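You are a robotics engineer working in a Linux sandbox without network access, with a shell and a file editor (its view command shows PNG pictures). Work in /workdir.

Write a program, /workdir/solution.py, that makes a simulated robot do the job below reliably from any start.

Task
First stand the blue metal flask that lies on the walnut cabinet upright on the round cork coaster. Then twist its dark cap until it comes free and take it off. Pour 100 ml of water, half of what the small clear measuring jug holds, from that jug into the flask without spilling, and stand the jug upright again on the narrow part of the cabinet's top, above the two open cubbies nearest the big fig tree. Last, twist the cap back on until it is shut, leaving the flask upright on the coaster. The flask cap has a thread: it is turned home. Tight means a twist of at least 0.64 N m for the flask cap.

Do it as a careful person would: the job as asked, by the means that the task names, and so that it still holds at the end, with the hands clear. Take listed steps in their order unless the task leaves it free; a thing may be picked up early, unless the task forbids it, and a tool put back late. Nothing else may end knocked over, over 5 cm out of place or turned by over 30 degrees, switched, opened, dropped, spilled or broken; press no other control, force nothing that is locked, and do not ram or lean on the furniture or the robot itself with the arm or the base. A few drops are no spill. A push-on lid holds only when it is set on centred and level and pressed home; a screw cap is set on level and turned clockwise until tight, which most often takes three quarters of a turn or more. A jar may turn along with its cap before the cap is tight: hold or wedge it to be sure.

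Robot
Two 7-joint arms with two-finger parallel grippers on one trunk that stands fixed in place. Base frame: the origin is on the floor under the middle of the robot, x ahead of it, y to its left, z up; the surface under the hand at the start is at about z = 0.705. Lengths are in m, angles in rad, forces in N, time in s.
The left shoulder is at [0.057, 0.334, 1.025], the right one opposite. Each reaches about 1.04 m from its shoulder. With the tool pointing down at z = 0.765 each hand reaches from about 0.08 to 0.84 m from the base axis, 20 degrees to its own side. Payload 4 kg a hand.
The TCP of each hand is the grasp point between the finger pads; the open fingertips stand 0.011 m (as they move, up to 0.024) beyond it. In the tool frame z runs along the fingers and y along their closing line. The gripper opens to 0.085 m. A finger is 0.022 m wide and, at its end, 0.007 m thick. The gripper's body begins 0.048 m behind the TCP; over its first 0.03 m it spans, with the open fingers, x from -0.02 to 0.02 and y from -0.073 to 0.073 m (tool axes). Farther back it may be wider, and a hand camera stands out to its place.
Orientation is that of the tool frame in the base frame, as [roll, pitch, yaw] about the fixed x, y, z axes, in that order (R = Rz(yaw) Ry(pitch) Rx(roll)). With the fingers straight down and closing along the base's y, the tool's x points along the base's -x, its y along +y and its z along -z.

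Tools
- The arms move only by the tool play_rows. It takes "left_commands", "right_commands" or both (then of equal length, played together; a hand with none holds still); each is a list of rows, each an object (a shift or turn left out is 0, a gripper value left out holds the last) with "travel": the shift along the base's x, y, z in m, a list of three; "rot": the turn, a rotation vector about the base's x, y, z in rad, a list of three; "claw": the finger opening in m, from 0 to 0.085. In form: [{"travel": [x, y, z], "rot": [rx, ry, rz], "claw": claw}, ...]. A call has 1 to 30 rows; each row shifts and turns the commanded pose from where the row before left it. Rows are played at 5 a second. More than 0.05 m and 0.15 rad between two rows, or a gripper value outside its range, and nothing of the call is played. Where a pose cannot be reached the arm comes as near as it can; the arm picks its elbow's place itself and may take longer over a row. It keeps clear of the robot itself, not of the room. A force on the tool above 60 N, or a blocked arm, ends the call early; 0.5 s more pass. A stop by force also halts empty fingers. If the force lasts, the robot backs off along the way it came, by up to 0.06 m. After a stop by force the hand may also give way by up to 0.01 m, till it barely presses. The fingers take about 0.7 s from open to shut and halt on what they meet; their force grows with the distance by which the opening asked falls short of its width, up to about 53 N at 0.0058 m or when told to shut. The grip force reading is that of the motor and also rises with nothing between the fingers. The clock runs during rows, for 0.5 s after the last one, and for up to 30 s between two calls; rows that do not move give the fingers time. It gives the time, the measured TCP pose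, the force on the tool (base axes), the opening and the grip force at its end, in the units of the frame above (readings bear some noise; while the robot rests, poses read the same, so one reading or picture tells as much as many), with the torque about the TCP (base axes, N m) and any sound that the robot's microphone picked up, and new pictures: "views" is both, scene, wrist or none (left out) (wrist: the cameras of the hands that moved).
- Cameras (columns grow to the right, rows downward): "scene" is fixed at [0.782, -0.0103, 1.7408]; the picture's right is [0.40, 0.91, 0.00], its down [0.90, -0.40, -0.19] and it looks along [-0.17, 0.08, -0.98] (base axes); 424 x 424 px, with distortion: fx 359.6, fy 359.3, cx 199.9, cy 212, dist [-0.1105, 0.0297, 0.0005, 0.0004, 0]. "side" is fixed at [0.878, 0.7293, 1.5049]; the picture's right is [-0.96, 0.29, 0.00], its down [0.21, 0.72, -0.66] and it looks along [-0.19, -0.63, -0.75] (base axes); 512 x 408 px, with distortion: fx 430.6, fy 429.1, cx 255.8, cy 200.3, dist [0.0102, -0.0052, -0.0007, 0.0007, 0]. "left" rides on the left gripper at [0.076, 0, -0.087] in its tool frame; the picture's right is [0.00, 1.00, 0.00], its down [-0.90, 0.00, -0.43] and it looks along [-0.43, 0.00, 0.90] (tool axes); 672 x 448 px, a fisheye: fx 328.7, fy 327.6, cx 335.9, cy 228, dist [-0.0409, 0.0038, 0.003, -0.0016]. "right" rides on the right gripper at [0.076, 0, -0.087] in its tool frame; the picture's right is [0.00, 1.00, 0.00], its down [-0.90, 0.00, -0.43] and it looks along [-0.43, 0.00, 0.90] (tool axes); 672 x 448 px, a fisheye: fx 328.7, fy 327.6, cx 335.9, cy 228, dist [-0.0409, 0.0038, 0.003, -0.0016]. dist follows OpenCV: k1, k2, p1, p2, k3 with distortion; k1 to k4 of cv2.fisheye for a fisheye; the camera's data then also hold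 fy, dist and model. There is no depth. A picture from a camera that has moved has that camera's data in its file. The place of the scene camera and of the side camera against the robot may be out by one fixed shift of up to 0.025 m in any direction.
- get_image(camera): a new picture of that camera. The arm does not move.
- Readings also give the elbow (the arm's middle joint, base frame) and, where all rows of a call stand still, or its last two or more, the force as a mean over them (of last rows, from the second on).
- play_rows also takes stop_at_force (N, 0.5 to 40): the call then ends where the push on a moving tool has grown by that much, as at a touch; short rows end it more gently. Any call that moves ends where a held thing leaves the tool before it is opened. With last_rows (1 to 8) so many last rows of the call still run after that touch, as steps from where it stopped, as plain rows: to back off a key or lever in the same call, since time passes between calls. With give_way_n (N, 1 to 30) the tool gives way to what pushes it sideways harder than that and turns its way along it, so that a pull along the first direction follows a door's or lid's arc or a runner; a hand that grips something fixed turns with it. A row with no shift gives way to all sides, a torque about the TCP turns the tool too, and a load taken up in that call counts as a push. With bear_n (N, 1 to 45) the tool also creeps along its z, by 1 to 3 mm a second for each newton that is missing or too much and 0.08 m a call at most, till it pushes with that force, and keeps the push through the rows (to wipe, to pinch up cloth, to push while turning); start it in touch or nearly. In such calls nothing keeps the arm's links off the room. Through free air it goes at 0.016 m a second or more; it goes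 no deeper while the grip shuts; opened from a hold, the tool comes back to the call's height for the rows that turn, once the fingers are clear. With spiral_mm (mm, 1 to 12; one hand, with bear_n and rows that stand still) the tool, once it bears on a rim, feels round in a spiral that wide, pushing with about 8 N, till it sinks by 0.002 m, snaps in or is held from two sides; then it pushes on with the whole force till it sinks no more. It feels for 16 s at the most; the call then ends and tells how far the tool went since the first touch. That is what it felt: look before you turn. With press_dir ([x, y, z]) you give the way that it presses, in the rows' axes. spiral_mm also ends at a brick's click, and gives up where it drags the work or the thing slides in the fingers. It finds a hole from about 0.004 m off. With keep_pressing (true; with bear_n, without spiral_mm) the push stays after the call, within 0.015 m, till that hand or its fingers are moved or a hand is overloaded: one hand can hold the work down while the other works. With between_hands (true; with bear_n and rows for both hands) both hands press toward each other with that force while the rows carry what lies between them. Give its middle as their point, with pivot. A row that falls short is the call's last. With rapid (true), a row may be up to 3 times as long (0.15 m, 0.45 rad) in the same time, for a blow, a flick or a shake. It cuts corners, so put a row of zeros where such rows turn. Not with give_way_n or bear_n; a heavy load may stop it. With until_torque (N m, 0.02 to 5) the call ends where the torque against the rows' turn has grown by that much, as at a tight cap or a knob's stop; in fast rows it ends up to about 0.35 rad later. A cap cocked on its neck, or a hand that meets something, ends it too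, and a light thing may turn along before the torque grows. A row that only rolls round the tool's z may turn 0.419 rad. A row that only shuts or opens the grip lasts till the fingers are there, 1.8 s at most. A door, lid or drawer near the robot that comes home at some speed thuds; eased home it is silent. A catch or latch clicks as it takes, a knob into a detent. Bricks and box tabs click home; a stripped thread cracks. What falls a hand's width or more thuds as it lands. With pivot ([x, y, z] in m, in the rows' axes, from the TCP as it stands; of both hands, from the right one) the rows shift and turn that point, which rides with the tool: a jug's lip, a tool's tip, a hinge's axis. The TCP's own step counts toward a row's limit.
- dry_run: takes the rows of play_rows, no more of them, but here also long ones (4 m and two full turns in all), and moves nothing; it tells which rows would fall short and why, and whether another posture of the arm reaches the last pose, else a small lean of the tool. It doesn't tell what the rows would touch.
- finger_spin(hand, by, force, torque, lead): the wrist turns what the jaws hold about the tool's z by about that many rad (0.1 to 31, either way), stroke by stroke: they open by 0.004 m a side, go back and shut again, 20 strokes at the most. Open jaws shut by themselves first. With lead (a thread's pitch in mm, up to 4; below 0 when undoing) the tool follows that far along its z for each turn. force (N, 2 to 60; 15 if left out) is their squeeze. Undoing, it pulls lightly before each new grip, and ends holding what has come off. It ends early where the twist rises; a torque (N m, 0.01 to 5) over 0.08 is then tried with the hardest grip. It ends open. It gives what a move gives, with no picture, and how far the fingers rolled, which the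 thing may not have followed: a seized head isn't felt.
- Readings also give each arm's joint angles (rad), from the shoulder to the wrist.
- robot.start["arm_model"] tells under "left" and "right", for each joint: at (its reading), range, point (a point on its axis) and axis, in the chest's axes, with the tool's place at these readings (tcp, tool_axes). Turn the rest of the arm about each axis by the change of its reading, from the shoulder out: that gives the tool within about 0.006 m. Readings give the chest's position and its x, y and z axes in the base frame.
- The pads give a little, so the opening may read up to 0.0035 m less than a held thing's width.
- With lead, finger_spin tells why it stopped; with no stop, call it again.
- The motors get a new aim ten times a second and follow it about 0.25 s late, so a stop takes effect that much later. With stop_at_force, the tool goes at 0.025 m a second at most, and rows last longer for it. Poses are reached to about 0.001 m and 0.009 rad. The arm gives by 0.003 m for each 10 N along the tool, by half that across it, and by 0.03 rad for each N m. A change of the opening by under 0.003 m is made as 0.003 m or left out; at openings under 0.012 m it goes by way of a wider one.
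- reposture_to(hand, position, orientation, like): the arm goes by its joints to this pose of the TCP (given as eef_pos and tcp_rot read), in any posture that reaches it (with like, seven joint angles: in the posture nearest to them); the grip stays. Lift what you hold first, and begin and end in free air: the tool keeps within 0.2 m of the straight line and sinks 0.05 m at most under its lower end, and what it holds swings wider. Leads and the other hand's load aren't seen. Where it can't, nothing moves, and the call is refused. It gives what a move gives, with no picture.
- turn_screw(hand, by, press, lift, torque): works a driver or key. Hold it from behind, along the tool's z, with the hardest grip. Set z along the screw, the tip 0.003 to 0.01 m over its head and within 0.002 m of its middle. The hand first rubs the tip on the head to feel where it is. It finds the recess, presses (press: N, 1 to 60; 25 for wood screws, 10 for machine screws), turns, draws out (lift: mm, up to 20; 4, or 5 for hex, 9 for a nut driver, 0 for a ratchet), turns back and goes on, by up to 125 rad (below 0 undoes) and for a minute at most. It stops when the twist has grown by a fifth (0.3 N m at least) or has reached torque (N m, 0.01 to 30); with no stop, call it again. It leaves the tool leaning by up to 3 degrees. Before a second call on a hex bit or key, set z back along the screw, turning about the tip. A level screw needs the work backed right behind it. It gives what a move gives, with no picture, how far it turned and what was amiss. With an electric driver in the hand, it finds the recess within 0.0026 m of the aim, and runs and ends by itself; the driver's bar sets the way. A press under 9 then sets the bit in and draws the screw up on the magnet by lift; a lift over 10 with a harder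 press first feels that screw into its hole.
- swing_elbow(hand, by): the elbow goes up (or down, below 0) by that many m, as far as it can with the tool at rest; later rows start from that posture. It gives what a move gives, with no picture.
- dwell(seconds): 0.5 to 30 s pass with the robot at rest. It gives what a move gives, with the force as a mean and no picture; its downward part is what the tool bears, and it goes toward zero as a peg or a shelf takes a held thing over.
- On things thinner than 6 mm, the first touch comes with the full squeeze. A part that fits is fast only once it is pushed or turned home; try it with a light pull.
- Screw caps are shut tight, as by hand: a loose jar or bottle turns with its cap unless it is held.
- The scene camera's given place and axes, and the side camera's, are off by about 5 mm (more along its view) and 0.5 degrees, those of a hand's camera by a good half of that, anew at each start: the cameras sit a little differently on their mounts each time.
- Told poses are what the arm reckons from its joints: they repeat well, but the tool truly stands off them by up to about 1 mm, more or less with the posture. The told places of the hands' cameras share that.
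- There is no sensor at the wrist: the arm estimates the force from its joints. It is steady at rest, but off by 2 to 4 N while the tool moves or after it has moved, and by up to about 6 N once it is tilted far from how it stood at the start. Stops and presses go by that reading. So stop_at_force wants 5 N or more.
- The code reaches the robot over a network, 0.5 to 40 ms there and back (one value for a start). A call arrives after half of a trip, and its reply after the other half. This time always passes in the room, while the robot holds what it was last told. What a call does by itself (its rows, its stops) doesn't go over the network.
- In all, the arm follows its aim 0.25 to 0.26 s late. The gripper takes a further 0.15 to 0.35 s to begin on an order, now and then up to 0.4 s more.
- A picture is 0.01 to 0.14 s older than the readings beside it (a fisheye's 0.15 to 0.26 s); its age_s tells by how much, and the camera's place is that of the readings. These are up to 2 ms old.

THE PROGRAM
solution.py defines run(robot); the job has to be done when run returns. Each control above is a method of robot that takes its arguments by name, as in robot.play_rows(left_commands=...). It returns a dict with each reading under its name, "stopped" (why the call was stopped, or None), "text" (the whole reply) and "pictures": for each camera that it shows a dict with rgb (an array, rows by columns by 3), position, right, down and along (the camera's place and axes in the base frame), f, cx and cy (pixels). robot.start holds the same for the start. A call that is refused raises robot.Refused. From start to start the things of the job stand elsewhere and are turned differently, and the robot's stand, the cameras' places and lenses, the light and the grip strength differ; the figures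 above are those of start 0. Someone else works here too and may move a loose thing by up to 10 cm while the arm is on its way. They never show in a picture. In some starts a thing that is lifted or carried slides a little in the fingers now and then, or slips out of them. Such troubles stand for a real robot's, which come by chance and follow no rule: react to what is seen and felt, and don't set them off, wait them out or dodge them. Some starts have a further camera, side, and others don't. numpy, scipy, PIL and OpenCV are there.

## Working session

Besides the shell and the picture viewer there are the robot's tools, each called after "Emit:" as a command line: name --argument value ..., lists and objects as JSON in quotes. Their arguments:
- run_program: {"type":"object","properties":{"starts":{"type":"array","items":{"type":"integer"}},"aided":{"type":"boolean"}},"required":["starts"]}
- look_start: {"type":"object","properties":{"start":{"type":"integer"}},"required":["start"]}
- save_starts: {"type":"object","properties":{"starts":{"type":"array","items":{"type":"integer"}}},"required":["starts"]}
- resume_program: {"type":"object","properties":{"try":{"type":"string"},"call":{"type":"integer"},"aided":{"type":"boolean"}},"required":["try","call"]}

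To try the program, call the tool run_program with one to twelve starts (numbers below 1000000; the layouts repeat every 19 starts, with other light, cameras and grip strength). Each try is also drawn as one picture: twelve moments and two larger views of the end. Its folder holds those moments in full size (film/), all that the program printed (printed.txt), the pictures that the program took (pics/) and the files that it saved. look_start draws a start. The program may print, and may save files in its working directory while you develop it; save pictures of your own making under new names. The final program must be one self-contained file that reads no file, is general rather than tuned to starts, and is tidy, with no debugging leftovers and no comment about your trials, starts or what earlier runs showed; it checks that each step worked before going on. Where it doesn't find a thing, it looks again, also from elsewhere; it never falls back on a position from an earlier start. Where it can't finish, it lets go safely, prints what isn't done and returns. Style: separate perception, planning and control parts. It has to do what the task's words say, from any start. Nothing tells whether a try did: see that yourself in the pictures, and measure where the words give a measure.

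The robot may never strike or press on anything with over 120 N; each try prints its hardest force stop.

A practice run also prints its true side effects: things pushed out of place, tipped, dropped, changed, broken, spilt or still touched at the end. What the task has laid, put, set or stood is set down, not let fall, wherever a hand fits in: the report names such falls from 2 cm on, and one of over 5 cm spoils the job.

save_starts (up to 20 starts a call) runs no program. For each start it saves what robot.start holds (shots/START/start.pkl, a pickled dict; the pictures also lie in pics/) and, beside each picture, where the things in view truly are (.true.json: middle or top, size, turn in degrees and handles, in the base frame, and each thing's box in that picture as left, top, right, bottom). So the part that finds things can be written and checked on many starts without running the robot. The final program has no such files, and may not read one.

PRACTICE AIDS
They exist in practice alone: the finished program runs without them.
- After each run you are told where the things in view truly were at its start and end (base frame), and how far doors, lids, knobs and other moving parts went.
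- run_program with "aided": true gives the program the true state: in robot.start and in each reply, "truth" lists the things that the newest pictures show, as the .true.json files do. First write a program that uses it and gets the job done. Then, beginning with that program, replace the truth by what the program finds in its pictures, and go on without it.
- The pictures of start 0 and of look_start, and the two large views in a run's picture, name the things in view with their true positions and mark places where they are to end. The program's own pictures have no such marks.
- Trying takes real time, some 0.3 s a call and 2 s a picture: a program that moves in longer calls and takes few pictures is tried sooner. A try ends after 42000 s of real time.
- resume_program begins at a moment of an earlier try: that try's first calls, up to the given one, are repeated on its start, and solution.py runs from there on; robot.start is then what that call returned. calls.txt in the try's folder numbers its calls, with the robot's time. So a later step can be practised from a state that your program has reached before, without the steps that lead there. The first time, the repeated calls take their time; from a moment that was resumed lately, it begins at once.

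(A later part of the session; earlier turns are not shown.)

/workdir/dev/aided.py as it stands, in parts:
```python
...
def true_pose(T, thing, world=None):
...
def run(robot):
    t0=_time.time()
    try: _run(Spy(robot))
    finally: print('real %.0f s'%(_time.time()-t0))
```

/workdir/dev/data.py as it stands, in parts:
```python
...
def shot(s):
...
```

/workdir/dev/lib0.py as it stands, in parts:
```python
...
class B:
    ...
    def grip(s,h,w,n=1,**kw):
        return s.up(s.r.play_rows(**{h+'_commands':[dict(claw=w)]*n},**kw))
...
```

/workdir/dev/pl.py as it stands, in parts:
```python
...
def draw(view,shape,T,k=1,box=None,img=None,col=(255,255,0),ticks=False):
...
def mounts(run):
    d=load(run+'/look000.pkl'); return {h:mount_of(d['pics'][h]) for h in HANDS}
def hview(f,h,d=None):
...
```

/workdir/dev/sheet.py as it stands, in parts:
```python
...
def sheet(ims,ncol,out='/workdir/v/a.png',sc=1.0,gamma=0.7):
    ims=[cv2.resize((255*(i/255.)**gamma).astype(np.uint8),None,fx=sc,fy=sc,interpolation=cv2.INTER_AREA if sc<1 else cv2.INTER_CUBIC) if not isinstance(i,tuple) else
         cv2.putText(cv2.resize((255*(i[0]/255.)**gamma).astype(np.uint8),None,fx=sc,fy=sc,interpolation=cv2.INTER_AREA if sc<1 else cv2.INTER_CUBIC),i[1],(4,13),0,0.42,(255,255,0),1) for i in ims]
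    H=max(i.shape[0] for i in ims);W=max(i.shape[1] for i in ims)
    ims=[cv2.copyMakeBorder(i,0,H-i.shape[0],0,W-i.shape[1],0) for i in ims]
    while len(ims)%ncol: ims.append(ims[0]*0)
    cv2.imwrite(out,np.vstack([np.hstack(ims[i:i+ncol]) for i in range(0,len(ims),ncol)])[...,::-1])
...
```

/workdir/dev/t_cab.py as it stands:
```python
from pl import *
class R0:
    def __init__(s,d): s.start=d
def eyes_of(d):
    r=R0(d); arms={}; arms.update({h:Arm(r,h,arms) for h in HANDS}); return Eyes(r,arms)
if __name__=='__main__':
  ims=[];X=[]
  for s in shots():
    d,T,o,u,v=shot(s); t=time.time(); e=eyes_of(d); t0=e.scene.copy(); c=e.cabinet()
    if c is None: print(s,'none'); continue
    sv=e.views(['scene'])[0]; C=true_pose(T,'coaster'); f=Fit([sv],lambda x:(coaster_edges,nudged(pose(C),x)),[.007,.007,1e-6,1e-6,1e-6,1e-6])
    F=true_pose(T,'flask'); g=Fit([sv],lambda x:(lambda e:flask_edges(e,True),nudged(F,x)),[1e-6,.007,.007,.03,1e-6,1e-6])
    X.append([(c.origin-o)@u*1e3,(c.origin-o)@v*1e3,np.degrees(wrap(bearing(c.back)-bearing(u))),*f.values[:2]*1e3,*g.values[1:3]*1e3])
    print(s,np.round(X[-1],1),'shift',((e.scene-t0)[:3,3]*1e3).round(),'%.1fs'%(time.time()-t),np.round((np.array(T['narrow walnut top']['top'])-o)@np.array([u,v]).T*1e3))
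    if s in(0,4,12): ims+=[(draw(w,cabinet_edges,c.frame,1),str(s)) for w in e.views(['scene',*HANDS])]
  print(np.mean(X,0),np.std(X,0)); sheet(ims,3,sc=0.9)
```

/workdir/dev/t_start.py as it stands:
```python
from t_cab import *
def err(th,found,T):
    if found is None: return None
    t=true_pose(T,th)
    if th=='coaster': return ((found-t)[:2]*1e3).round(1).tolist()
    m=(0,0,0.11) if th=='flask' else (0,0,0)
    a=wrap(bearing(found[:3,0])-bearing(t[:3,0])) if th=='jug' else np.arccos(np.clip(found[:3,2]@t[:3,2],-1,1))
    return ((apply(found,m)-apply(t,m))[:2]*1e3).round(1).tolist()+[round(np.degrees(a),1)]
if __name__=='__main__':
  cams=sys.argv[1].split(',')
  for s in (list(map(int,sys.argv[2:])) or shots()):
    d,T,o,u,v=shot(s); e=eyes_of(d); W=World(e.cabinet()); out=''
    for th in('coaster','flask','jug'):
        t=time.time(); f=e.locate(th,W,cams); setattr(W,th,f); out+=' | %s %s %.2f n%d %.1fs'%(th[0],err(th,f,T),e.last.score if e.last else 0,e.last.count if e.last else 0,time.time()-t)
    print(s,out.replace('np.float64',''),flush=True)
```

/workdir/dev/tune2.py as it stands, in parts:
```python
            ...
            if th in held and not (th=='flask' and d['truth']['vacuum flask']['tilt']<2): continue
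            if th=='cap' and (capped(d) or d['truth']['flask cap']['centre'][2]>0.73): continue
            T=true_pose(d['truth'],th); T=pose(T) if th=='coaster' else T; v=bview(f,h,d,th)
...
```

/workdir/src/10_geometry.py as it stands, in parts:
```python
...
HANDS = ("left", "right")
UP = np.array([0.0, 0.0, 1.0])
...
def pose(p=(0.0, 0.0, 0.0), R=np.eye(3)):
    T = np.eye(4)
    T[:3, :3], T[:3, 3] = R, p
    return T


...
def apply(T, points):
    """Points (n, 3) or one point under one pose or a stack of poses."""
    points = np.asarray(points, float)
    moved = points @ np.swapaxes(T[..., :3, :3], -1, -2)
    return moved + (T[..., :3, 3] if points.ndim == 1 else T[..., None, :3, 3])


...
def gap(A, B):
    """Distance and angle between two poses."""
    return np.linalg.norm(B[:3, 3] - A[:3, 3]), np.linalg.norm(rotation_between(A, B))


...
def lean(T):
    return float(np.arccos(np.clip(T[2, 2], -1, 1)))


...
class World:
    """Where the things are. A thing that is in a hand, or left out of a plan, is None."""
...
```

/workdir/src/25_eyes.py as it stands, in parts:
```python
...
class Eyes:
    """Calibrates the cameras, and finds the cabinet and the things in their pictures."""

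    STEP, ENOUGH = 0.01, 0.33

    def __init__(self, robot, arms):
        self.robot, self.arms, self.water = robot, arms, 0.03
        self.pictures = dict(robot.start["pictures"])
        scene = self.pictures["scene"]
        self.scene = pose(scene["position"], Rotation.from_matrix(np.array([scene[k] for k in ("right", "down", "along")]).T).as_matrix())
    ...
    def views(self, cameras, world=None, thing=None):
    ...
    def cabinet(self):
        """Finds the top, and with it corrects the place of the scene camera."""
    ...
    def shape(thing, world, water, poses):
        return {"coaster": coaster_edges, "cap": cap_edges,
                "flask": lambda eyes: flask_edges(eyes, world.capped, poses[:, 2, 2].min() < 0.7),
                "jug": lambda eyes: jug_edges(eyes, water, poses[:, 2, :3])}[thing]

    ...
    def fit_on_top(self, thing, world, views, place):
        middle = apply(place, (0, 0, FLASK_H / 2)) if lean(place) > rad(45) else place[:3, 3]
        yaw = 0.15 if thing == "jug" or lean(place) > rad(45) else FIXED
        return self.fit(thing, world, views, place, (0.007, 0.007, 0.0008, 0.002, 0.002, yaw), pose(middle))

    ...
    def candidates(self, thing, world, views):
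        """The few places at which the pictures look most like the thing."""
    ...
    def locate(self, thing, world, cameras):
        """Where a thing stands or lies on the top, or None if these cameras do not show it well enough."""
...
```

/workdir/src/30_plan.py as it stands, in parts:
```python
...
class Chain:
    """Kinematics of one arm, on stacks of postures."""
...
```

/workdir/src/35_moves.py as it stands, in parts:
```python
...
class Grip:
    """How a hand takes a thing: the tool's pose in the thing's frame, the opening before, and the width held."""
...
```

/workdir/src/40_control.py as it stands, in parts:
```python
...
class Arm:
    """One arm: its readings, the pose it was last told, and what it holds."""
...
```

```bash
cd /workdir/dev && cat looks.py && cat > t_loc.py <<'E'
from t_cab import *
from t_start import err
import collections
class A:
    def __init__(s,h,a,ch):
        s.hand=h; s.chain=ch; s.pose=a['pose']; s.q=a['q']; s.opening=a['opening']; s.grip=a['grip'] and Grip(a['grip'][0],a['grip'][1],0,0)
    load=Arm.load; held=Arm.held
    def wait(s,t): pass
@functools.cache
def base(run):
    k=int(run.split('start')[1]); d=load(run+'/look000.pkl'); st=dict(shot(k%19)[0]); st['pictures']=d['pics']
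    ch={h:Chain(st,h) for h in HANDS}; arms={h:A(h,d['arms'][h],ch[h]) for h in HANDS}
    e=Eyes(R0(st),arms); return e,e.cabinet(),ch
def setup(f,d):
    e,cab,ch=base(os.path.dirname(f)); e.arms={h:A(h,d['arms'][h],ch[h]) for h in HANDS}; e.pictures=dict(d['pics'])
    T=d['truth']; W=World(cab); held=[a.grip.thing for a in e.arms.values() if a.grip]
    W.coaster=true_pose(T,'coaster'); W.jug=true_pose(T,'jug') if 'jug' not in held else None
    F=true_pose(T,'flask'); W.flask=F
    cap=T.get('flask cap'); W.capped=cap is None or np.linalg.norm(np.array(cap['centre'])-apply(F,(0,0,0.2)))<0.02 and 'cap' not in held
    if not W.capped and 'cap' not in held: W.cap=true_pose(T,'cap')
    return e,W,T
if __name__=='__main__':
  want=sys.argv[1]
  for f in sorted(glob.glob('/workdir/runs/01[234]_start*/look*.pkl')):
    d=load(f)
    if d['tag']!='locate '+want: continue
    e,W,T=setup(f,d); th=want
    for cam in d['pics']:
        t=time.time(); tr=true_pose(T,th); setattr(W,th,None); r=e.locate(th,W,[cam]); s1=e.last
        vs=e.views([cam],W,th); tp=pose(tr) if th=='coaster' else tr
        s0=e.fit_on_top(th,W,vs,tp)
        fs=[e.fit_on_top(th,W,vs,c) for c in e.candidates(th,W,vs)]; fs=[x for x in fs if gap(x.pose,tp)[0]>0.03 and lean(tp)<1 or np.linalg.norm(apply(x.pose,0.11*UP)-apply(tp,0.11*UP))>0.03]
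        fb=max(fs,key=lambda x:x.score,default=None)
        print(f[14:-4],cam[0],'d%.2f'%np.linalg.norm(vs[0].place[:3,3]-tp[:3,3]),'cap' if W.capped else 'open','tilt%d'%np.degrees(lean(tp)),'true %.2f n%d'%(s0.score,s0.count),'found',str(err(th,r,T) if th!='cap' or r is None else ((r-tr)[:2,3]*1e3).round(1)).replace('np.float64',''),'%.2f'%(s1.score if s1 else 0),'false %.2f n%d'%((fb.score,fb.count) if fb else (0,0)),'err',(s0.errors[:2]*1e3).round(1),'%.1fs'%(time.time()-t),flush=True)
E
export OMP_NUM_THREADS=1; (python3 t_loc.py jug > /tmp/l1.txt 2>&1 & (python3 t_loc.py coaster; python3 t_loc.py cap) > /tmp/l2.txt 2>&1; wait); cat /tmp/l1.txt /tmp/l2.txt | cut -c1-150
```

```text
import pickle,glob,cv2,numpy as np
def load(f):
    d=pickle.load(open(f,'rb'))
    for c,p in d['pics'].items():
        p['rgb']=cv2.imdecode(p['rgb'],1)
    return d
def all_looks(pat='/workdir/runs/01[2-9]_start*/'):
    for r in sorted(glob.glob(pat)):
        for f in sorted(glob.glob(r+'look*.pkl')): yield f
012_start19/look001 r d0.37 cap tilt0 true 0.67 n174 found [1.1, 0.6, (-0.5)] 0.67 false 0.19 n193 err [0.4 0.3] 2.4s
012_start19/look011 s d1.05 open tilt0 true 0.73 n176 found [-1.3, 9.0, (0.1)] 0.73 false 0.22 n153 err [0.5 0.5] 2.6s
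012_start19/look011 r d0.30 open tilt0 true 0.55 n176 found [1.2, 0.2, (0.6)] 0.54 false 0.29 n176 err [0.6 0.3] 2.7s
012_start19/look011 l d0.63 open tilt0 true 0.70 n86 found None 0.29 false 0.26 n134 err [0.8 1.7] 2.2s
Traceback (most recent call last):
  File "/workdir/dev/t_loc.py", line 29, in <module>
    t=time.time(); tr=true_pose(T,th); setattr(W,th,None); r=e.locate(th,W,[cam]); s1=e.last
                                                             ~~~~~~~~^^^^^^^^^^^^
  File "/workdir/src/25_eyes.py", line 159, in locate
    views, known = self.views(cameras, world, thing), getattr(world, thing)
                   ~~~~~~~~~~^^^^^^^^^^^^^^^^^^^^^^^
  File "/workdir/src/25_eyes.py", line 89, in views
    return [View(self.pictures[camera], places[camera], np.concatenate(blocks)) for camera in cameras]
                                        ~~~~~~^^^^^^^^
KeyError: 'side'
012_start19/look003 r d0.50 cap tilt0 true 0.72 n48 found [1.1, 0.1] 0.72 false 0.22 n34 err [0.6 0.9] 0.6s
012_start21/look005 r d0.51 cap tilt0 true 0.74 n48 found [-0.8, 1.2] 0.74 false 0.25 n30 err [0.6 0.9] 0.6s
012_start24/look003 r d0.50 cap tilt0 true 0.56 n48 found [-2.8, -3.7] 0.56 false 0.14 n22 err [0.8 1.2] 0.6s
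013_start39/look003 r d0.50 cap tilt0 true 0.70 n48 found [-1.8, 2.0] 0.70 false 0.21 n29 err [0.7 0.9] 0.6s
013_start42/look005 r d0.50 cap tilt0 true 0.75 n48 found [-0.3, 3.3] 0.75 false 0.20 n27 err [0.7 0.8] 0.6s
013_start42/look009 r d0.50 cap tilt0 true 0.74 n48 found [-0.3, 3.4] 0.74 false 0.20 n29 err [0.7 0.8] 0.6s
013_start47/look003 r d0.51 cap tilt0 true 0.71 n42 found [-1.6, 2.2] 0.71 false 0.19 n43 err [0.6 0.8] 0.4s
013_start48/look003 r d0.50 cap tilt0 true 0.73 n48 found [-0.8, 1.5] 0.73 false 0.21 n39 err [0.8 0.8] 0.6s
013_start50/look003 r d0.69 cap tilt0 true 0.64 n48 found [-0.7, 3.5] 0.64 false 0.19 n43 err [0.9 1.3] 0.7s
013_start50/look010 r d0.75 open tilt0 true 0.59 n37 found [-1.7, -1.3] 0.59 false 0.18 n42 err [1.1 2.2] 0.6s
013_start51/look003 r d0.49 open tilt0 true 0.71 n35 found [-3.3, -2.9] 0.71 false 0.16 n48 err [0.6 0.9] 0.6s
013_start53/look003 r d0.50 cap tilt0 true 0.75 n48 found [-1.4, -1.6] 0.75 false 0.22 n45 err [0.7 0.8] 0.6s
013_start56/look003 r d0.50 cap tilt0 true 0.75 n48 found [-1.1, -1.7] 0.75 false 0.21 n29 err [0.6 0.9] 0.6s
013_start42/look017 l d0.22 open tilt0 true 0.73 n73 found [ 0.5 -0.3] 0.74 false 0.27 n75 err [0.4 0.2] 0.6s
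013_start42/look026 s d0.99 open tilt0 true 0.65 n64 found [-1.2 -1.6] 0.65 false 0.41 n20 err [0.8 0.9] 0.6s
013_start42/look026 r d0.34 open tilt0 true 0.68 n75 found [-0.2  0.4] 0.68 false 0.27 n19 err [0.3 1. ] 0.5s
013_start42/look026 l d0.32 open tilt0 true 0.00 n0 found [249.2 -70.5] 0.58 false 0.58 n19 err [7. 7.] 0.6s
Traceback (most recent call last):
  File "/workdir/dev/t_loc.py", line 29, in <module>
    t=time.time(); tr=true_pose(T,th); setattr(W,th,None); r=e.locate(th,W,[cam]); s1=e.last
                                                             ~~~~~~~~^^^^^^^^^^^^
  File "/workdir/src/25_eyes.py", line 159, in locate
    views, known = self.views(cameras, world, thing), getattr(world, thing)
                   ~~~~~~~~~~^^^^^^^^^^^^^^^^^^^^^^^
  File "/workdir/src/25_eyes.py", line 89, in views
    return [View(self.pictures[camera], places[camera], np.concatenate(blocks)) for camera in cameras]
                                        ~~~~~~^^^^^^^^
KeyError: 'side'
```

```bash
cd /workdir/dev && sed -i "s/    for cam in d\['pics'\]:/    for cam in [c for c in d['pics'] if c!='side']:/" t_loc.py
export OMP_NUM_THREADS=1; (python3 t_loc.py jug > /tmp/l1.txt 2>&1 & (python3 t_loc.py cap; python3 t_loc.py flask) > /tmp/l2.txt 2>&1; wait); cat /tmp/l1.txt | cut -c1-150
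```

```text
012_start19/look001 r d0.37 cap tilt0 true 0.67 n174 found [1.1, 0.6, (-0.5)] 0.67 false 0.19 n193 err [0.4 0.3] 2.1s
012_start19/look011 s d1.05 open tilt0 true 0.73 n176 found [-1.3, 9.0, (0.1)] 0.73 false 0.22 n153 err [0.5 0.5] 2.3s
012_start19/look011 r d0.30 open tilt0 true 0.55 n176 found [1.2, 0.2, (0.6)] 0.54 false 0.29 n176 err [0.6 0.3] 2.4s
012_start19/look011 l d0.63 open tilt0 true 0.70 n86 found None 0.29 false 0.26 n134 err [0.8 1.7] 2.0s
012_start19/look012 r d0.34 open tilt0 true 0.59 n163 found [-0.0, 0.3, (0.5)] 0.59 false 0.23 n117 err [0.4 0.3] 2.2s
012_start19/look014 r d0.29 open tilt0 true 0.59 n175 found [1.1, -0.6, (-1.3)] 0.58 false 0.22 n162 err [0.4 0.3] 2.0s
012_start19/look020 r d0.29 open tilt0 true 0.53 n173 found [1.2, -0.1, (-1.1)] 0.52 false 0.24 n170 err [0.4 0.3] 2.0s
012_start21/look001 r d0.38 cap tilt0 true 0.60 n176 found [0.6, -0.6, (0.0)] 0.60 false 0.19 n133 err [0.4 0.3] 1.8s
012_start21/look002 r d0.29 cap tilt0 true 0.61 n174 found [0.6, 0.2, (1.1)] 0.61 false 0.19 n135 err [0.4 0.2] 1.9s
012_start21/look013 s d1.03 open tilt0 true 0.68 n176 found [-1.4, -1.1, (0.7)] 0.68 false 0.31 n174 err [0.5 0.5] 1.7s
012_start21/look013 r d0.35 open tilt0 true 0.56 n15 found None 0.30 false 0.26 n195 err [4.4 3.2] 1.8s
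012_start21/look013 l d0.75 open tilt0 true 0.49 n175 found [1.2, 0.7, (-57.7)] 0.50 false 0.31 n142 err [0.8 1.9] 1.7s
012_start21/look014 r d0.29 open tilt0 true 0.61 n176 found [0.2, 0.1, (0.6)] 0.61 false 0.24 n71 err [0.4 0.3] 2.5s
012_start21/look020 r d0.30 open tilt0 true 0.61 n177 found [-0.0, 0.0, (0.4)] 0.61 false 0.24 n193 err [0.4 0.2] 2.1s
012_start24/look001 r d0.37 cap tilt0 true 0.65 n174 found [-2.6, -0.9, (0.1)] 0.65 false 0.24 n94 err [0.5 0.3] 1.7s
012_start24/look011 s d1.07 open tilt0 true 0.67 n176 found [-4.9, 0.4, (0.7)] 0.67 false 0.29 n56 err [0.7 0.8] 1.6s
012_start24/look011 r d0.30 open tilt0 true 0.53 n153 found [-0.4, -0.7, (0.8)] 0.53 false 0.26 n52 err [0.4 0.5] 1.6s
012_start24/look011 l d0.64 open tilt0 true 0.57 n195 found [-4.9, 442.3, (101.5)] 0.38 false 0.38 n69 err [0.6 1.4] 1.9s
012_start24/look012 r d0.29 open tilt0 true 0.60 n173 found [0.1, -0.9, (1.2)] 0.61 false 0.19 n193 err [0.3 0.3] 1.9s
012_start24/look018 r d0.29 open tilt0 true 0.58 n178 found [1.2, -0.4, (0.8)] 0.58 false 0.34 n57 err [0.4 0.2] 1.8s
013_start39/look001 r d0.37 cap tilt0 true 0.55 n174 found [2.8, 1.9, (-0.6)] 0.56 false 0.27 n193 err [0.5 0.3] 1.7s
013_start42/look001 r d0.37 cap tilt0 true 0.64 n176 found [-0.1, 0.7, (-0.1)] 0.64 false 0.20 n92 err [0.4 0.3] 1.7s
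013_start42/look002 r d0.34 cap tilt0 true 0.64 n164 found [0.4, 0.7, (-0.5)] 0.64 false 0.18 n97 err [0.4 0.3] 1.5s
013_start42/look018 s d1.27 open tilt0 true 0.32 n183 found [5.6, 9.6, (-149.1)] 0.37 false 0.31 n86 err [1.  1.6] 1.7s
013_start42/look018 r d0.25 open tilt0 true 0.30 n15 found [183.9, 793.1, (-167.8)] 0.44 false 0.40 n68 err [2.3 4.6] 1.4s
013_start42/look018 l d0.66 open tilt0 true 0.41 n144 found [1.9, -4.5, (-2.9)] 0.40 false 0.28 n134 err [0.7 2.1] 1.5s
013_start42/look019 r d0.29 open tilt0 true 0.60 n171 found [0.4, 0.6, (-0.5)] 0.60 false 0.19 n192 err [0.4 0.3] 1.9s
013_start42/look025 r d0.29 open tilt0 true 0.51 n173 found [-1.8, 0.2, (-0.7)] 0.52 false 0.21 n155 err [0.4 0.3] 1.9s
013_start47/look001 r d0.38 cap tilt0 true 0.62 n176 found [-0.1, 0.7, (-0.2)] 0.62 false 0.18 n174 err [0.4 0.3] 1.7s
013_start48/look001 r d0.37 cap tilt0 true 0.64 n176 found [-1.3, 2.2, (-0.3)] 0.64 false 0.21 n63 err [0.4 0.3] 1.7s
013_start50/look001 l d0.37 cap tilt0 true 0.58 n176 found [-0.7, 1.5, (0.1)] 0.58 false 0.27 n56 err [0.4 0.3] 1.9s
013_start50/look015 s d1.17 open tilt0 true 0.58 n174 found [-2.9, 5.4, (1.3)] 0.58 false 0.26 n161 err [0.6 0.7] 1.6s
013_start50/look015 r d0.59 open tilt0 true 0.58 n176 found [-0.3, 2.4, (0.5)] 0.58 false 0.28 n81 err [0.4 0.7] 1.6s
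013_start50/look015 l d0.30 open tilt0 true 0.37 n167 found [0.7, -1.8, (-0.5)] 0.38 false 0.25 n195 err [0.5 0.8] 1.9s
013_start50/look016 l d0.28 open tilt0 true 0.59 n174 found [0.7, 1.6, (-0.6)] 0.60 false 0.25 n195 err [0.4 0.2] 2.3s
013_start50/look022 l d0.29 open tilt0 true 0.59 n178 found [-1.2, 0.1, (1.8)] 0.60 false 0.27 n88 err [0.4 0.2] 2.3s
013_start51/look001 r d0.37 cap tilt0 true 0.58 n176 found [0.5, 0.3, (0.9)] 0.58 false 0.18 n193 err [0.4 0.3] 2.0s
013_start53/look001 r d0.37 cap tilt0 true 0.59 n176 found [-0.2, 1.9, (0.5)] 0.59 false 0.26 n91 err [0.4 0.3] 1.9s
013_start53/look012 s d1.00 open tilt0 true 0.66 n148 found [-0.8, 1.2, (-0.7)] 0.66 false 0.18 n100 err [0.6 0.6] 1.5s
013_start53/look012 r d0.39 open tilt0 true 0.62 n148 found [-1.2, -0.9, (-1.7)] 0.62 false 0.39 n188 err [1.3 0.5] 2.0s
013_start53/look012 l d0.58 open tilt0 true 0.62 n193 found [2.3, -4.9, (-0.6)] 0.63 false 0.30 n195 err [0.8 1.1] 1.7s
013_start53/look013 r d0.33 open tilt0 true 0.56 n109 found [0.7, 1.3, (0.4)] 0.56 false 0.27 n63 err [0.3 0.3] 1.8s
013_start53/look015 r d0.29 open tilt0 true 0.59 n174 found [0.1, -0.8, (-0.5)] 0.59 false 0.16 n102 err [0.4 0.3] 2.0s
013_start53/look021 r d0.29 open tilt0 true 0.56 n176 found [-0.4, 0.1, (-0.4)] 0.58 false 0.18 n193 err [0.4 0.3] 1.7s
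013_start56/look001 r d0.37 cap tilt0 true 0.64 n176 found [0.8, 1.7, (0.8)] 0.64 false 0.23 n193 err [0.4 0.3] 1.6s
013_start56/look012 s d1.09 open tilt0 true 0.65 n174 found [1.0, 5.3, (1.3)] 0.65 false 0.31 n171 err [0.6 0.8] 2.1s
013_start56/look012 r d0.28 open tilt0 true 0.41 n87 found [2.6, -0.4, (-3.3)] 0.46 false 0.29 n187 err [0.8 0.4] 1.8s
013_start56/look012 l d0.66 open tilt0 true 0.74 n46 found None 0.26 false 0.25 n142 err [1.  2.3] 1.4s
013_start56/look013 r d0.29 open tilt0 true 0.57 n174 found [1.4, -0.2, (-0.4)] 0.57 false 0.24 n193 err [0.4 0.2] 2.0s
014_start24/look001 r d0.37 cap tilt0 true 0.66 n174 found [-1.7, -2.0, (-0.0)] 0.65 false 0.24 n94 err [0.5 0.3] 1.8s
014_start24/look002 r d0.29 cap tilt0 true 0.59 n172 found [-0.3, -1.4, (1.1)] 0.59 false 0.18 n81 err [0.4 0.3] 1.9s
014_start43/look001 r d0.36 cap tilt0 true 0.65 n174 found [-0.5, 1.4, (0.4)] 0.65 false 0.31 n87 err [0.4 0.3] 1.8s
014_start43/look002 r d0.28 cap tilt0 true 0.58 n174 found [-0.4, 0.3, (0.2)] 0.58 false 0.26 n73 err [0.3 0.3] 1.8s
014_start56/look001 r d0.37 cap tilt0 true 0.61 n176 found [0.5, 1.5, (0.8)] 0.61 false 0.26 n193 err [0.4 0.3] 1.8s
014_start56/look002 r d0.29 cap tilt0 true 0.54 n171 found [0.7, 0.9, (-0.1)] 0.55 false 0.25 n73 err [0.4 0.2] 2.0s
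```

```bash
cat /tmp/l2.txt | cut -c1-140
```

```text
013_start42/look017 l d0.22 open tilt0 true 0.73 n73 found [ 0.5 -0.3] 0.74 false 0.27 n75 err [0.4 0.2] 0.5s
013_start42/look026 s d0.99 open tilt0 true 0.65 n64 found [-1.2 -1.6] 0.65 false 0.41 n20 err [0.8 0.9] 0.5s
013_start42/look026 r d0.34 open tilt0 true 0.68 n75 found [-0.2  0.4] 0.68 false 0.27 n19 err [0.3 1. ] 0.4s
013_start42/look026 l d0.32 open tilt0 true 0.00 n0 found [249.2 -70.5] 0.58 false 0.58 n19 err [7. 7.] 0.6s
013_start42/look027 l d0.22 open tilt0 true 0.73 n73 found [0.5 0.9] 0.73 false 0.36 n49 err [0.2 0.4] 0.7s
013_start42/look030 s d1.03 open tilt0 true 0.09 n74 found [-152.1 -243.3] 0.50 false 0.50 n25 err [3.7 2.6] 0.5s
013_start42/look030 r d0.32 open tilt0 true 0.01 n42 found None 0.24 false 0.24 n37 err [6.6 6.7] 0.5s
013_start42/look030 l d0.40 open tilt0 true 0.23 n30 found [ -62.5 -203.1] 0.34 false 0.34 n30 err [1.2 0.8] 0.5s
013_start42/look031 s d1.03 open tilt0 true 0.11 n75 found [-152. -243.] 0.50 false 0.50 n25 err [3.2 2.4] 0.5s
013_start42/look031 r d0.32 open tilt0 true 0.02 n42 found None 0.23 false 0.23 n37 err [6.2 6.5] 0.5s
013_start42/look031 l d0.40 open tilt0 true 0.21 n19 found [ -62.6 -202.9] 0.35 false 0.35 n31 err [2.8 1.1] 0.4s
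013_start50/look014 r d0.22 open tilt0 true 0.72 n48 found [ 0.2 -0. ] 0.72 false 0.05 n29 err [0.2 0.2] 0.1s
013_start50/look023 s d1.43 open tilt0 true 0.22 n17 found [ 34.6 681.6] 0.50 false 0.50 n45 err [3.2 4.5] 0.4s
013_start50/look023 r d0.54 open tilt0 true 0.00 n0 found [ 40.1 654.5] 0.43 false 0.43 n53 err [7. 7.] 0.4s
013_start50/look023 l d0.87 open tilt0 true 0.00 n0 found [247.1 426.1] 0.35 false 0.35 n40 err [7. 7.] 0.5s
013_start50/look024 r d0.22 open tilt0 true 0.68 n73 found [0.3 1.4] 0.68 false 0.37 n75 err [0.2 0.4] 0.5s
013_start50/look030 s d1.41 cap tilt0 true 0.01 n4 found None 0.32 false 0.32 n36 err [7. 7.] 0.5s
013_start50/look030 r d0.39 cap tilt0 true 0.00 n0 found None 0.31 false 0.31 n35 err [7. 7.] 0.4s
013_start50/look030 l d0.17 cap tilt0 true 0.00 n0 found None 0.27 false 0.27 n75 err [7. 7.] 0.4s
013_start50/look031 s d1.41 cap tilt0 true 0.06 n4 found None 0.33 false 0.33 n75 err [6.9 4.8] 0.5s
013_start50/look031 r d0.39 cap tilt0 true 0.00 n0 found None 0.31 false 0.31 n75 err [7. 7.] 0.4s
013_start50/look031 l d0.17 cap tilt0 true 0.00 n0 found None 0.28 false 0.28 n75 err [7. 7.] 0.4s
013_start53/look011 l d0.22 open tilt0 true 0.70 n71 found [0.8 0.2] 0.70 false 0.33 n45 err [0.3 0.2] 0.4s
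013_start53/look022 s d1.07 open tilt0 true 0.54 n75 found [  0.5 -14.7] 0.48 false 0.33 n75 err [0.9 1.2] 0.4s
013_start53/look022 r d0.29 open tilt0 true 0.41 n54 found [ 1.1 -0.9] 0.41 false 0.31 n18 err [0.4 1. ] 0.5s
013_start53/look022 l d0.48 open tilt0 true 0.46 n44 found [ 0.8 -0.7] 0.46 false 0.32 n22 err [0.7 0.7] 0.5s
013_start53/look023 l d0.22 open tilt0 true 0.45 n71 found [1.  0.7] 0.46 false 0.13 n75 err [0.3 0.5] 0.4s
013_start56/look011 l d0.22 open tilt0 true 0.73 n71 found [-0.5 -0.2] 0.73 false 0.26 n66 err [0.3 0.2] 0.4s
012_start19/look002 l d0.32 cap tilt90 true 0.61 n140 found [-1.0, 0.2, (0.4)] 0.60 false 0.42 n101 err [0.3 0.2] 1.4s
012_start19/look005 l d0.32 cap tilt0 true 0.80 n121 found [-0.2, 0.6, (0.0)] 0.80 false 0.29 n109 err [0.4 0.3] 2.7s
012_start19/look006 r d0.24 cap tilt0 true 0.72 n63 found [0.9, -1.8, (0.0)] 0.72 false 0.41 n66 err [0.5 0.3] 4.4s
012_start19/look007 l d0.36 cap tilt0 true 0.67 n111 found [1.1, 1.4, (0.0)] 0.67 false 0.33 n82 err [0.3 0.6] 1.2s
012_start19/look008 l d0.39 open tilt0 true 0.37 n29 found None 0.31 false 0.31 n75 err [0.9 1.1] 0.5s
012_start19/look010 r d0.24 open tilt0 true 0.73 n78 found [0.7, -0.5, (0.0)] 0.73 false 0.33 n80 err [0.4 0.3] 4.6s
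012_start19/look016 l d0.50 open tilt0 true 0.62 n104 found [0.4, -2.5, (0.0)] 0.62 false 0.33 n93 err [0.6 1.4] 1.6s
012_start19/look022 r d0.24 open tilt0 true 0.74 n76 found [0.4, -0.7, (0.0)] 0.74 false 0.34 n80 err [0.4 0.3] 4.5s
012_start19/look023 l d0.38 open tilt0 true 0.47 n34 found None 0.18 false 0.18 n103 err [0.6 1.2] 0.6s
012_start19/look025 r d0.24 cap tilt0 true 0.71 n61 found [0.1, -0.7, (0.0)] 0.71 false 0.42 n65 err [0.5 0.3] 4.4s
012_start21/look004 l d0.33 cap tilt90 true 0.64 n140 found [0.1, 0.2, (0.5)] 0.64 false 0.45 n101 err [0.3 0.2] 1.1s
012_start21/look007 l d0.33 cap tilt0 true 0.77 n121 found [-0.2, 0.6, (0.0)] 0.77 false 0.28 n109 err [0.4 0.3] 1.7s
012_start21/look008 r d0.25 cap tilt0 true 0.71 n65 found [-0.8, -0.3, (0.0)] 0.71 false 0.39 n68 err [0.5 0.3] 4.7s
012_start21/look009 l d0.40 cap tilt0 true 0.71 n110 found [-0.0, -0.0, (0.0)] 0.71 false 0.26 n95 err [0.3 0.4] 0.5s
012_start21/look010 l d0.39 open tilt0 true 0.61 n80 found None 0.26 false 0.26 n20 err [0.4 0.6] 0.6s
012_start21/look012 r d0.25 open tilt0 true 0.73 n76 found [-0.2, -0.4, (0.0)] 0.73 false 0.33 n80 err [0.4 0.3] 4.9s
012_start21/look016 l d0.75 open tilt0 true 0.43 n105 found None 0.00 false 0.00 n0 err [0.9 1.6] 0.1s
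012_start21/look022 r d0.25 open tilt0 true 0.72 n78 found [-0.2, -0.6, (0.0)] 0.72 false 0.32 n80 err [0.4 0.2] 3.9s
012_start21/look023 l d0.39 open tilt0 true 0.64 n88 found None 0.21 false 0.21 n89 err [0.4 0.6] 0.6s
012_start21/look025 r d0.25 open tilt0 true 0.69 n78 found [0.3, -0.0, (0.0)] 0.69 false 0.33 n80 err [0.4 0.2] 4.0s
012_start24/look002 l d0.31 cap tilt90 true 0.57 n142 found [0.4, 0.7, (0.4)] 0.57 false 0.33 n105 err [0.2 0.2] 1.1s
012_start24/look005 l d0.31 cap tilt0 true 0.70 n121 found [0.4, -0.0, (0.0)] 0.70 false 0.22 n109 err [0.4 0.3] 1.5s
012_start24/look006 r d0.24 cap tilt0 true 0.66 n61 found [0.1, -1.1, (0.0)] 0.66 false 0.34 n67 err [0.5 0.2] 1.6s
012_start24/look007 l d0.40 cap tilt0 true 0.73 n106 found None 0.18 false 0.18 n41 err [0.4 0.4] 0.3s
012_start24/look008 l d0.39 open tilt0 true 0.62 n88 found None 0.16 false 0.00 n0 err [0.5 0.5] 0.2s
012_start24/look010 r d0.24 open tilt0 true 0.64 n76 found [-0.3, -1.9, (0.0)] 0.64 false 0.39 n80 err [0.4 0.2] 1.7s
012_start24/look014 l d0.75 open tilt0 true 0.37 n106 found [-102.7, 382.9, (0.0)] 0.41 false 0.41 n37 err [1.  1.5] 0.2s
012_start24/look020 r d0.24 open tilt0 true 0.67 n76 found [-0.0, -1.1, (0.0)] 0.67 false 0.30 n80 err [0.4 0.3] 1.9s
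012_start24/look021 l d0.39 open tilt0 true 0.61 n82 found None 0.18 false 0.18 n132 err [0.5 0.5] 0.6s
012_start24/look023 r d0.24 cap tilt0 true 0.64 n61 found [-1.0, -0.6, (0.0)] 0.64 false 0.25 n142 err [0.5 0.3] 1.6s
013_start39/look002 l d0.32 cap tilt90 true 0.57 n140 found [-1.4, -1.1, (0.7)] 0.57 false 0.37 n101 err [0.3 0.2] 1.2s
013_start39/look005 l d0.32 cap tilt0 true 0.71 n121 found [0.1, -0.0, (0.0)] 0.71 false 0.25 n109 err [0.4 0.3] 1.8s
013_start39/look006 r d0.24 cap tilt0 true 0.66 n61 found [-1.9, 1.1, (0.0)] 0.67 false 0.37 n67 err [0.6 0.2] 2.3s
013_start39/look007 l d0.40 cap tilt0 true 0.67 n107 found None 0.18 false 0.18 n77 err [0.4 0.5] 0.3s
013_start42/look004 l d0.31 cap tilt90 true 0.58 n142 found [0.1, 0.8, (0.4)] 0.58 false 0.34 n105 err [0.2 0.2] 1.2s
013_start42/look007 l d0.32 cap tilt0 true 0.71 n121 found [0.4, -0.3, (0.0)] 0.72 false 0.27 n107 err [0.5 0.4] 3.3s
013_start42/look008 l d0.31 cap tilt0 true 0.72 n121 found [0.0, -0.7, (0.0)] 0.72 false 0.26 n107 err [0.4 0.3] 4.3s
013_start42/look011 l d0.31 cap tilt0 true 0.73 n121 found [-0.1, -0.0, (0.0)] 0.73 false 0.28 n107 err [0.4 0.3] 4.2s
013_start42/look012 r d0.24 cap tilt0 true 0.67 n61 found [0.2, 0.8, (0.0)] 0.67 false 0.40 n66 err [0.6 0.2] 2.7s
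013_start42/look013 l d0.39 cap tilt0 true 0.62 n110 found [-0.4, 0.3, (0.0)] 0.62 false 0.20 n109 err [0.4 0.5] 0.9s
013_start42/look015 r d0.24 open tilt0 true 0.68 n76 found [0.1, 0.2, (0.0)] 0.68 false 0.40 n80 err [0.4 0.2] 2.8s
013_start42/look021 l d0.50 open tilt0 true 0.75 n123 found [0.0, -3.1, (0.0)] 0.75 false 0.35 n103 err [0.4 0.6] 0.7s
013_start42/look029 r d0.24 open tilt0 true 0.72 n76 found [-0.6, 0.6, (0.0)] 0.72 false 0.32 n80 err [0.4 0.3] 2.7s
013_start47/look002 l d0.33 cap tilt90 true 0.62 n140 found [1.2, 0.1, (0.5)] 0.62 false 0.45 n101 err [0.3 0.2] 1.4s
013_start47/look005 l d0.33 cap tilt0 true 0.73 n121 found [-0.9, 0.8, (0.0)] 0.73 false 0.23 n146 err [0.4 0.3] 1.3s
013_start47/look006 r d0.25 cap tilt0 true 0.66 n63 found [-0.9, 1.0, (0.0)] 0.66 false 0.32 n66 err [0.6 0.2] 1.0s
013_start47/look007 l d0.39 cap tilt0 true 0.64 n109 found [0.8, 3.6, (0.0)] 0.64 false 0.19 n109 err [0.5 0.5] 0.7s
013_start48/look002 l d0.31 cap tilt90 true 0.65 n142 found [-0.8, -1.1, (0.5)] 0.65 false 0.42 n105 err [0.2 0.2] 1.2s
013_start48/look005 l d0.31 cap tilt0 true 0.67 n121 found [-1.1, -1.9, (0.0)] 0.67 false 0.21 n107 err [0.5 0.3] 0.8s
013_start48/look006 r d0.24 cap tilt0 true 0.61 n61 found [-1.2, 0.1, (0.0)] 0.61 false 0.21 n105 err [0.6 0.2] 0.7s
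013_start48/look007 l d0.38 cap tilt0 true 0.66 n109 found [-0.9, -0.5, (0.0)] 0.66 false 0.31 n65 err [0.5 0.5] 0.6s
013_start50/look002 l d0.31 cap tilt90 true 0.56 n142 found [0.6, -0.5, (0.3)] 0.56 false 0.37 n105 err [0.2 0.2] 1.1s
013_start50/look005 l d0.31 cap tilt0 true 0.73 n121 found [-1.7, 1.4, (0.0)] 0.73 false 0.28 n144 err [0.4 0.3] 2.5s
013_start50/look006 l d0.24 cap tilt0 true 0.60 n61 found [-1.0, 1.5, (0.0)] 0.60 false 0.29 n66 err [0.6 0.2] 1.3s
013_start50/look008 r d0.40 cap tilt0 true 0.66 n48 found None 0.24 false 0.24 n43 err [0.5 0.5] 0.3s
013_start50/look012 l d0.24 open tilt0 true 0.64 n61 found [-0.1, 1.0, (0.0)] 0.64 false 0.20 n97 err [0.6 0.2] 2.3s
013_start50/look018 r d0.63 open tilt0 true 0.58 n123 found [2.9, 7.7, (0.0)] 0.58 false 0.37 n103 err [0.6 1.4] 0.7s
013_start50/look026 l d0.24 open tilt0 true 0.55 n72 found [0.1, 0.9, (0.0)] 0.56 false 0.29 n80 err [0.4 0.3] 1.0s
013_start50/look028 r d0.39 open tilt0 true 0.56 n62 found None 0.09 false 0.09 n51 err [0.7 0.5] 0.2s
013_start51/look002 l d0.32 cap tilt90 true 0.60 n142 found [-1.0, -2.1, (0.7)] 0.61 false 0.35 n105 err [0.2 0.2] 1.3s
013_start51/look005 l d0.32 cap tilt90 true 0.58 n109 found [-0.8, -2.5, (1.4)] 0.48 false 0.38 n109 err [0.9 0.4] 0.8s
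013_start53/look002 l d0.31 cap tilt90 true 0.59 n142 found [-0.3, 0.0, (0.5)] 0.59 false 0.36 n105 err [0.2 0.2] 1.4s
013_start53/look005 l d0.31 cap tilt0 true 0.74 n121 found [1.3, 0.8, (0.0)] 0.74 false 0.27 n107 err [0.4 0.3] 7.1s
013_start53/look006 r d0.24 cap tilt0 true 0.71 n61 found [-0.1, -0.2, (0.0)] 0.71 false 0.39 n66 err [0.5 0.3] 6.2s
013_start53/look007 l d0.40 cap tilt0 true 0.63 n108 found [0.5, -0.5, (0.0)] 0.63 false 0.19 n146 err [0.4 0.5] 0.6s
013_start53/look009 r d0.24 open tilt0 true 0.73 n76 found [0.5, -0.4, (0.0)] 0.73 false 0.40 n80 err [0.4 0.3] 7.0s
013_start53/look017 l d0.44 open tilt0 true 0.73 n119 found [0.2, -1.1, (0.0)] 0.73 false 0.07 n123 err [0.4 0.5] 0.3s
013_start53/look025 r d0.24 open tilt0 true 0.73 n76 found [0.1, 0.1, (0.0)] 0.73 false 0.45 n80 err [0.3 0.3] 10.3s
013_start53/look026 l d0.39 open tilt0 true 0.65 n82 found None 0.21 false 0.21 n103 err [0.4 0.6] 0.6s
013_start53/look028 r d0.24 cap tilt0 true 0.73 n61 found [-0.9, -0.0, (0.0)] 0.73 false 0.39 n63 err [0.4 0.4] 9.4s
013_start56/look002 l d0.31 cap tilt90 true 0.60 n142 found [-0.3, -0.9, (0.4)] 0.60 false 0.35 n105 err [0.2 0.2] 1.2s
013_start56/look005 l d0.31 cap tilt0 true 0.75 n121 found [-1.0, -0.7, (0.0)] 0.75 false 0.27 n107 err [0.4 0.3] 4.7s
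013_start56/look006 r d0.24 cap tilt0 true 0.63 n63 found [1.4, 1.2, (0.0)] 0.62 false 0.37 n65 err [0.5 0.4] 5.0s
013_start56/look007 l d0.40 cap tilt0 true 0.63 n106 found [-0.8, -0.2, (0.0)] 0.63 false 0.17 n64 err [0.4 0.4] 0.4s
013_start56/look009 r d0.24 open tilt0 true 0.68 n64 found [1.4, 0.6, (0.0)] 0.68 false 0.29 n80 err [0.4 0.3] 6.1s
013_start56/look015 l d0.44 open tilt0 true 0.71 n119 found [-0.8, -1.3, (0.0)] 0.71 false 0.00 n0 err [0.4 0.5] 0.2s
```

```bash
cd /workdir/dev && cat > t_v.py <<'E'
from t_loc import *
ims=[]
for a in sys.argv[1:]:
    f,cam,th=a.split(':'); f='/workdir/runs/%s.pkl'%f; d=load(f); e,W,T=setup(f,d); vs=e.views([cam],W,th); tr=true_pose(T,th); tp=pose(tr) if th=='coaster' else tr
    s0=e.fit_on_top(th,W,vs,tp); print(T.get('flask cap'))
    ims.append((draw(vs[0],e.shape(th,W,np.array([0.03]),s0.pose[None]),s0.pose,k=2,box=(600,500)),a))
sheet(ims,3)
E
OMP_NUM_THREADS=1 python3 t_v.py 013_start53/look023:left:cap 013_start50/look024:right:cap 013_start42/look030:right:cap 013_start50/look015:left:jug 012_start24/look014:left:flask 013_start42/look018:scene:jug
```

```text
{'name': 'flask cap', 'centre': [0.76, 0.217, 0.725], 'size': [0.066, 0.066, 0.041], 'yaw': 47.0, 'tilt': 0, 'foot_top_z': [0.705, 0.746]}
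{'name': 'flask cap', 'centre': [0.631, 0.021, 0.725], 'size': [0.066, 0.066, 0.041], 'yaw': 37.0, 'tilt': 0, 'foot_top_z': [0.705, 0.746]}
{'name': 'flask cap', 'centre': [0.86, 0.037, 0.996], 'size': [0.066, 0.066, 0.041], 'yaw': 40.0, 'tilt': 23, 'foot_top_z': [0.959, 1.033]}
{'name': 'flask cap', 'centre': [0.631, 0.021, 0.725], 'size': [0.066, 0.066, 0.041], 'yaw': 37.0, 'tilt': 0, 'foot_top_z': [0.705, 0.746]}
{'name': 'flask cap', 'centre': [0.675, 0.441, 1.163], 'size': [0.066, 0.066, 0.041], 'yaw': -52.0, 'tilt': 22, 'foot_top_z': [1.129, 1.197]}
{'name': 'flask cap', 'centre': [0.758, 0.219, 0.725], 'size': [0.066, 0.066, 0.041], 'yaw': 22.0, 'tilt': 0, 'foot_top_z': [0.705, 0.746]}
```

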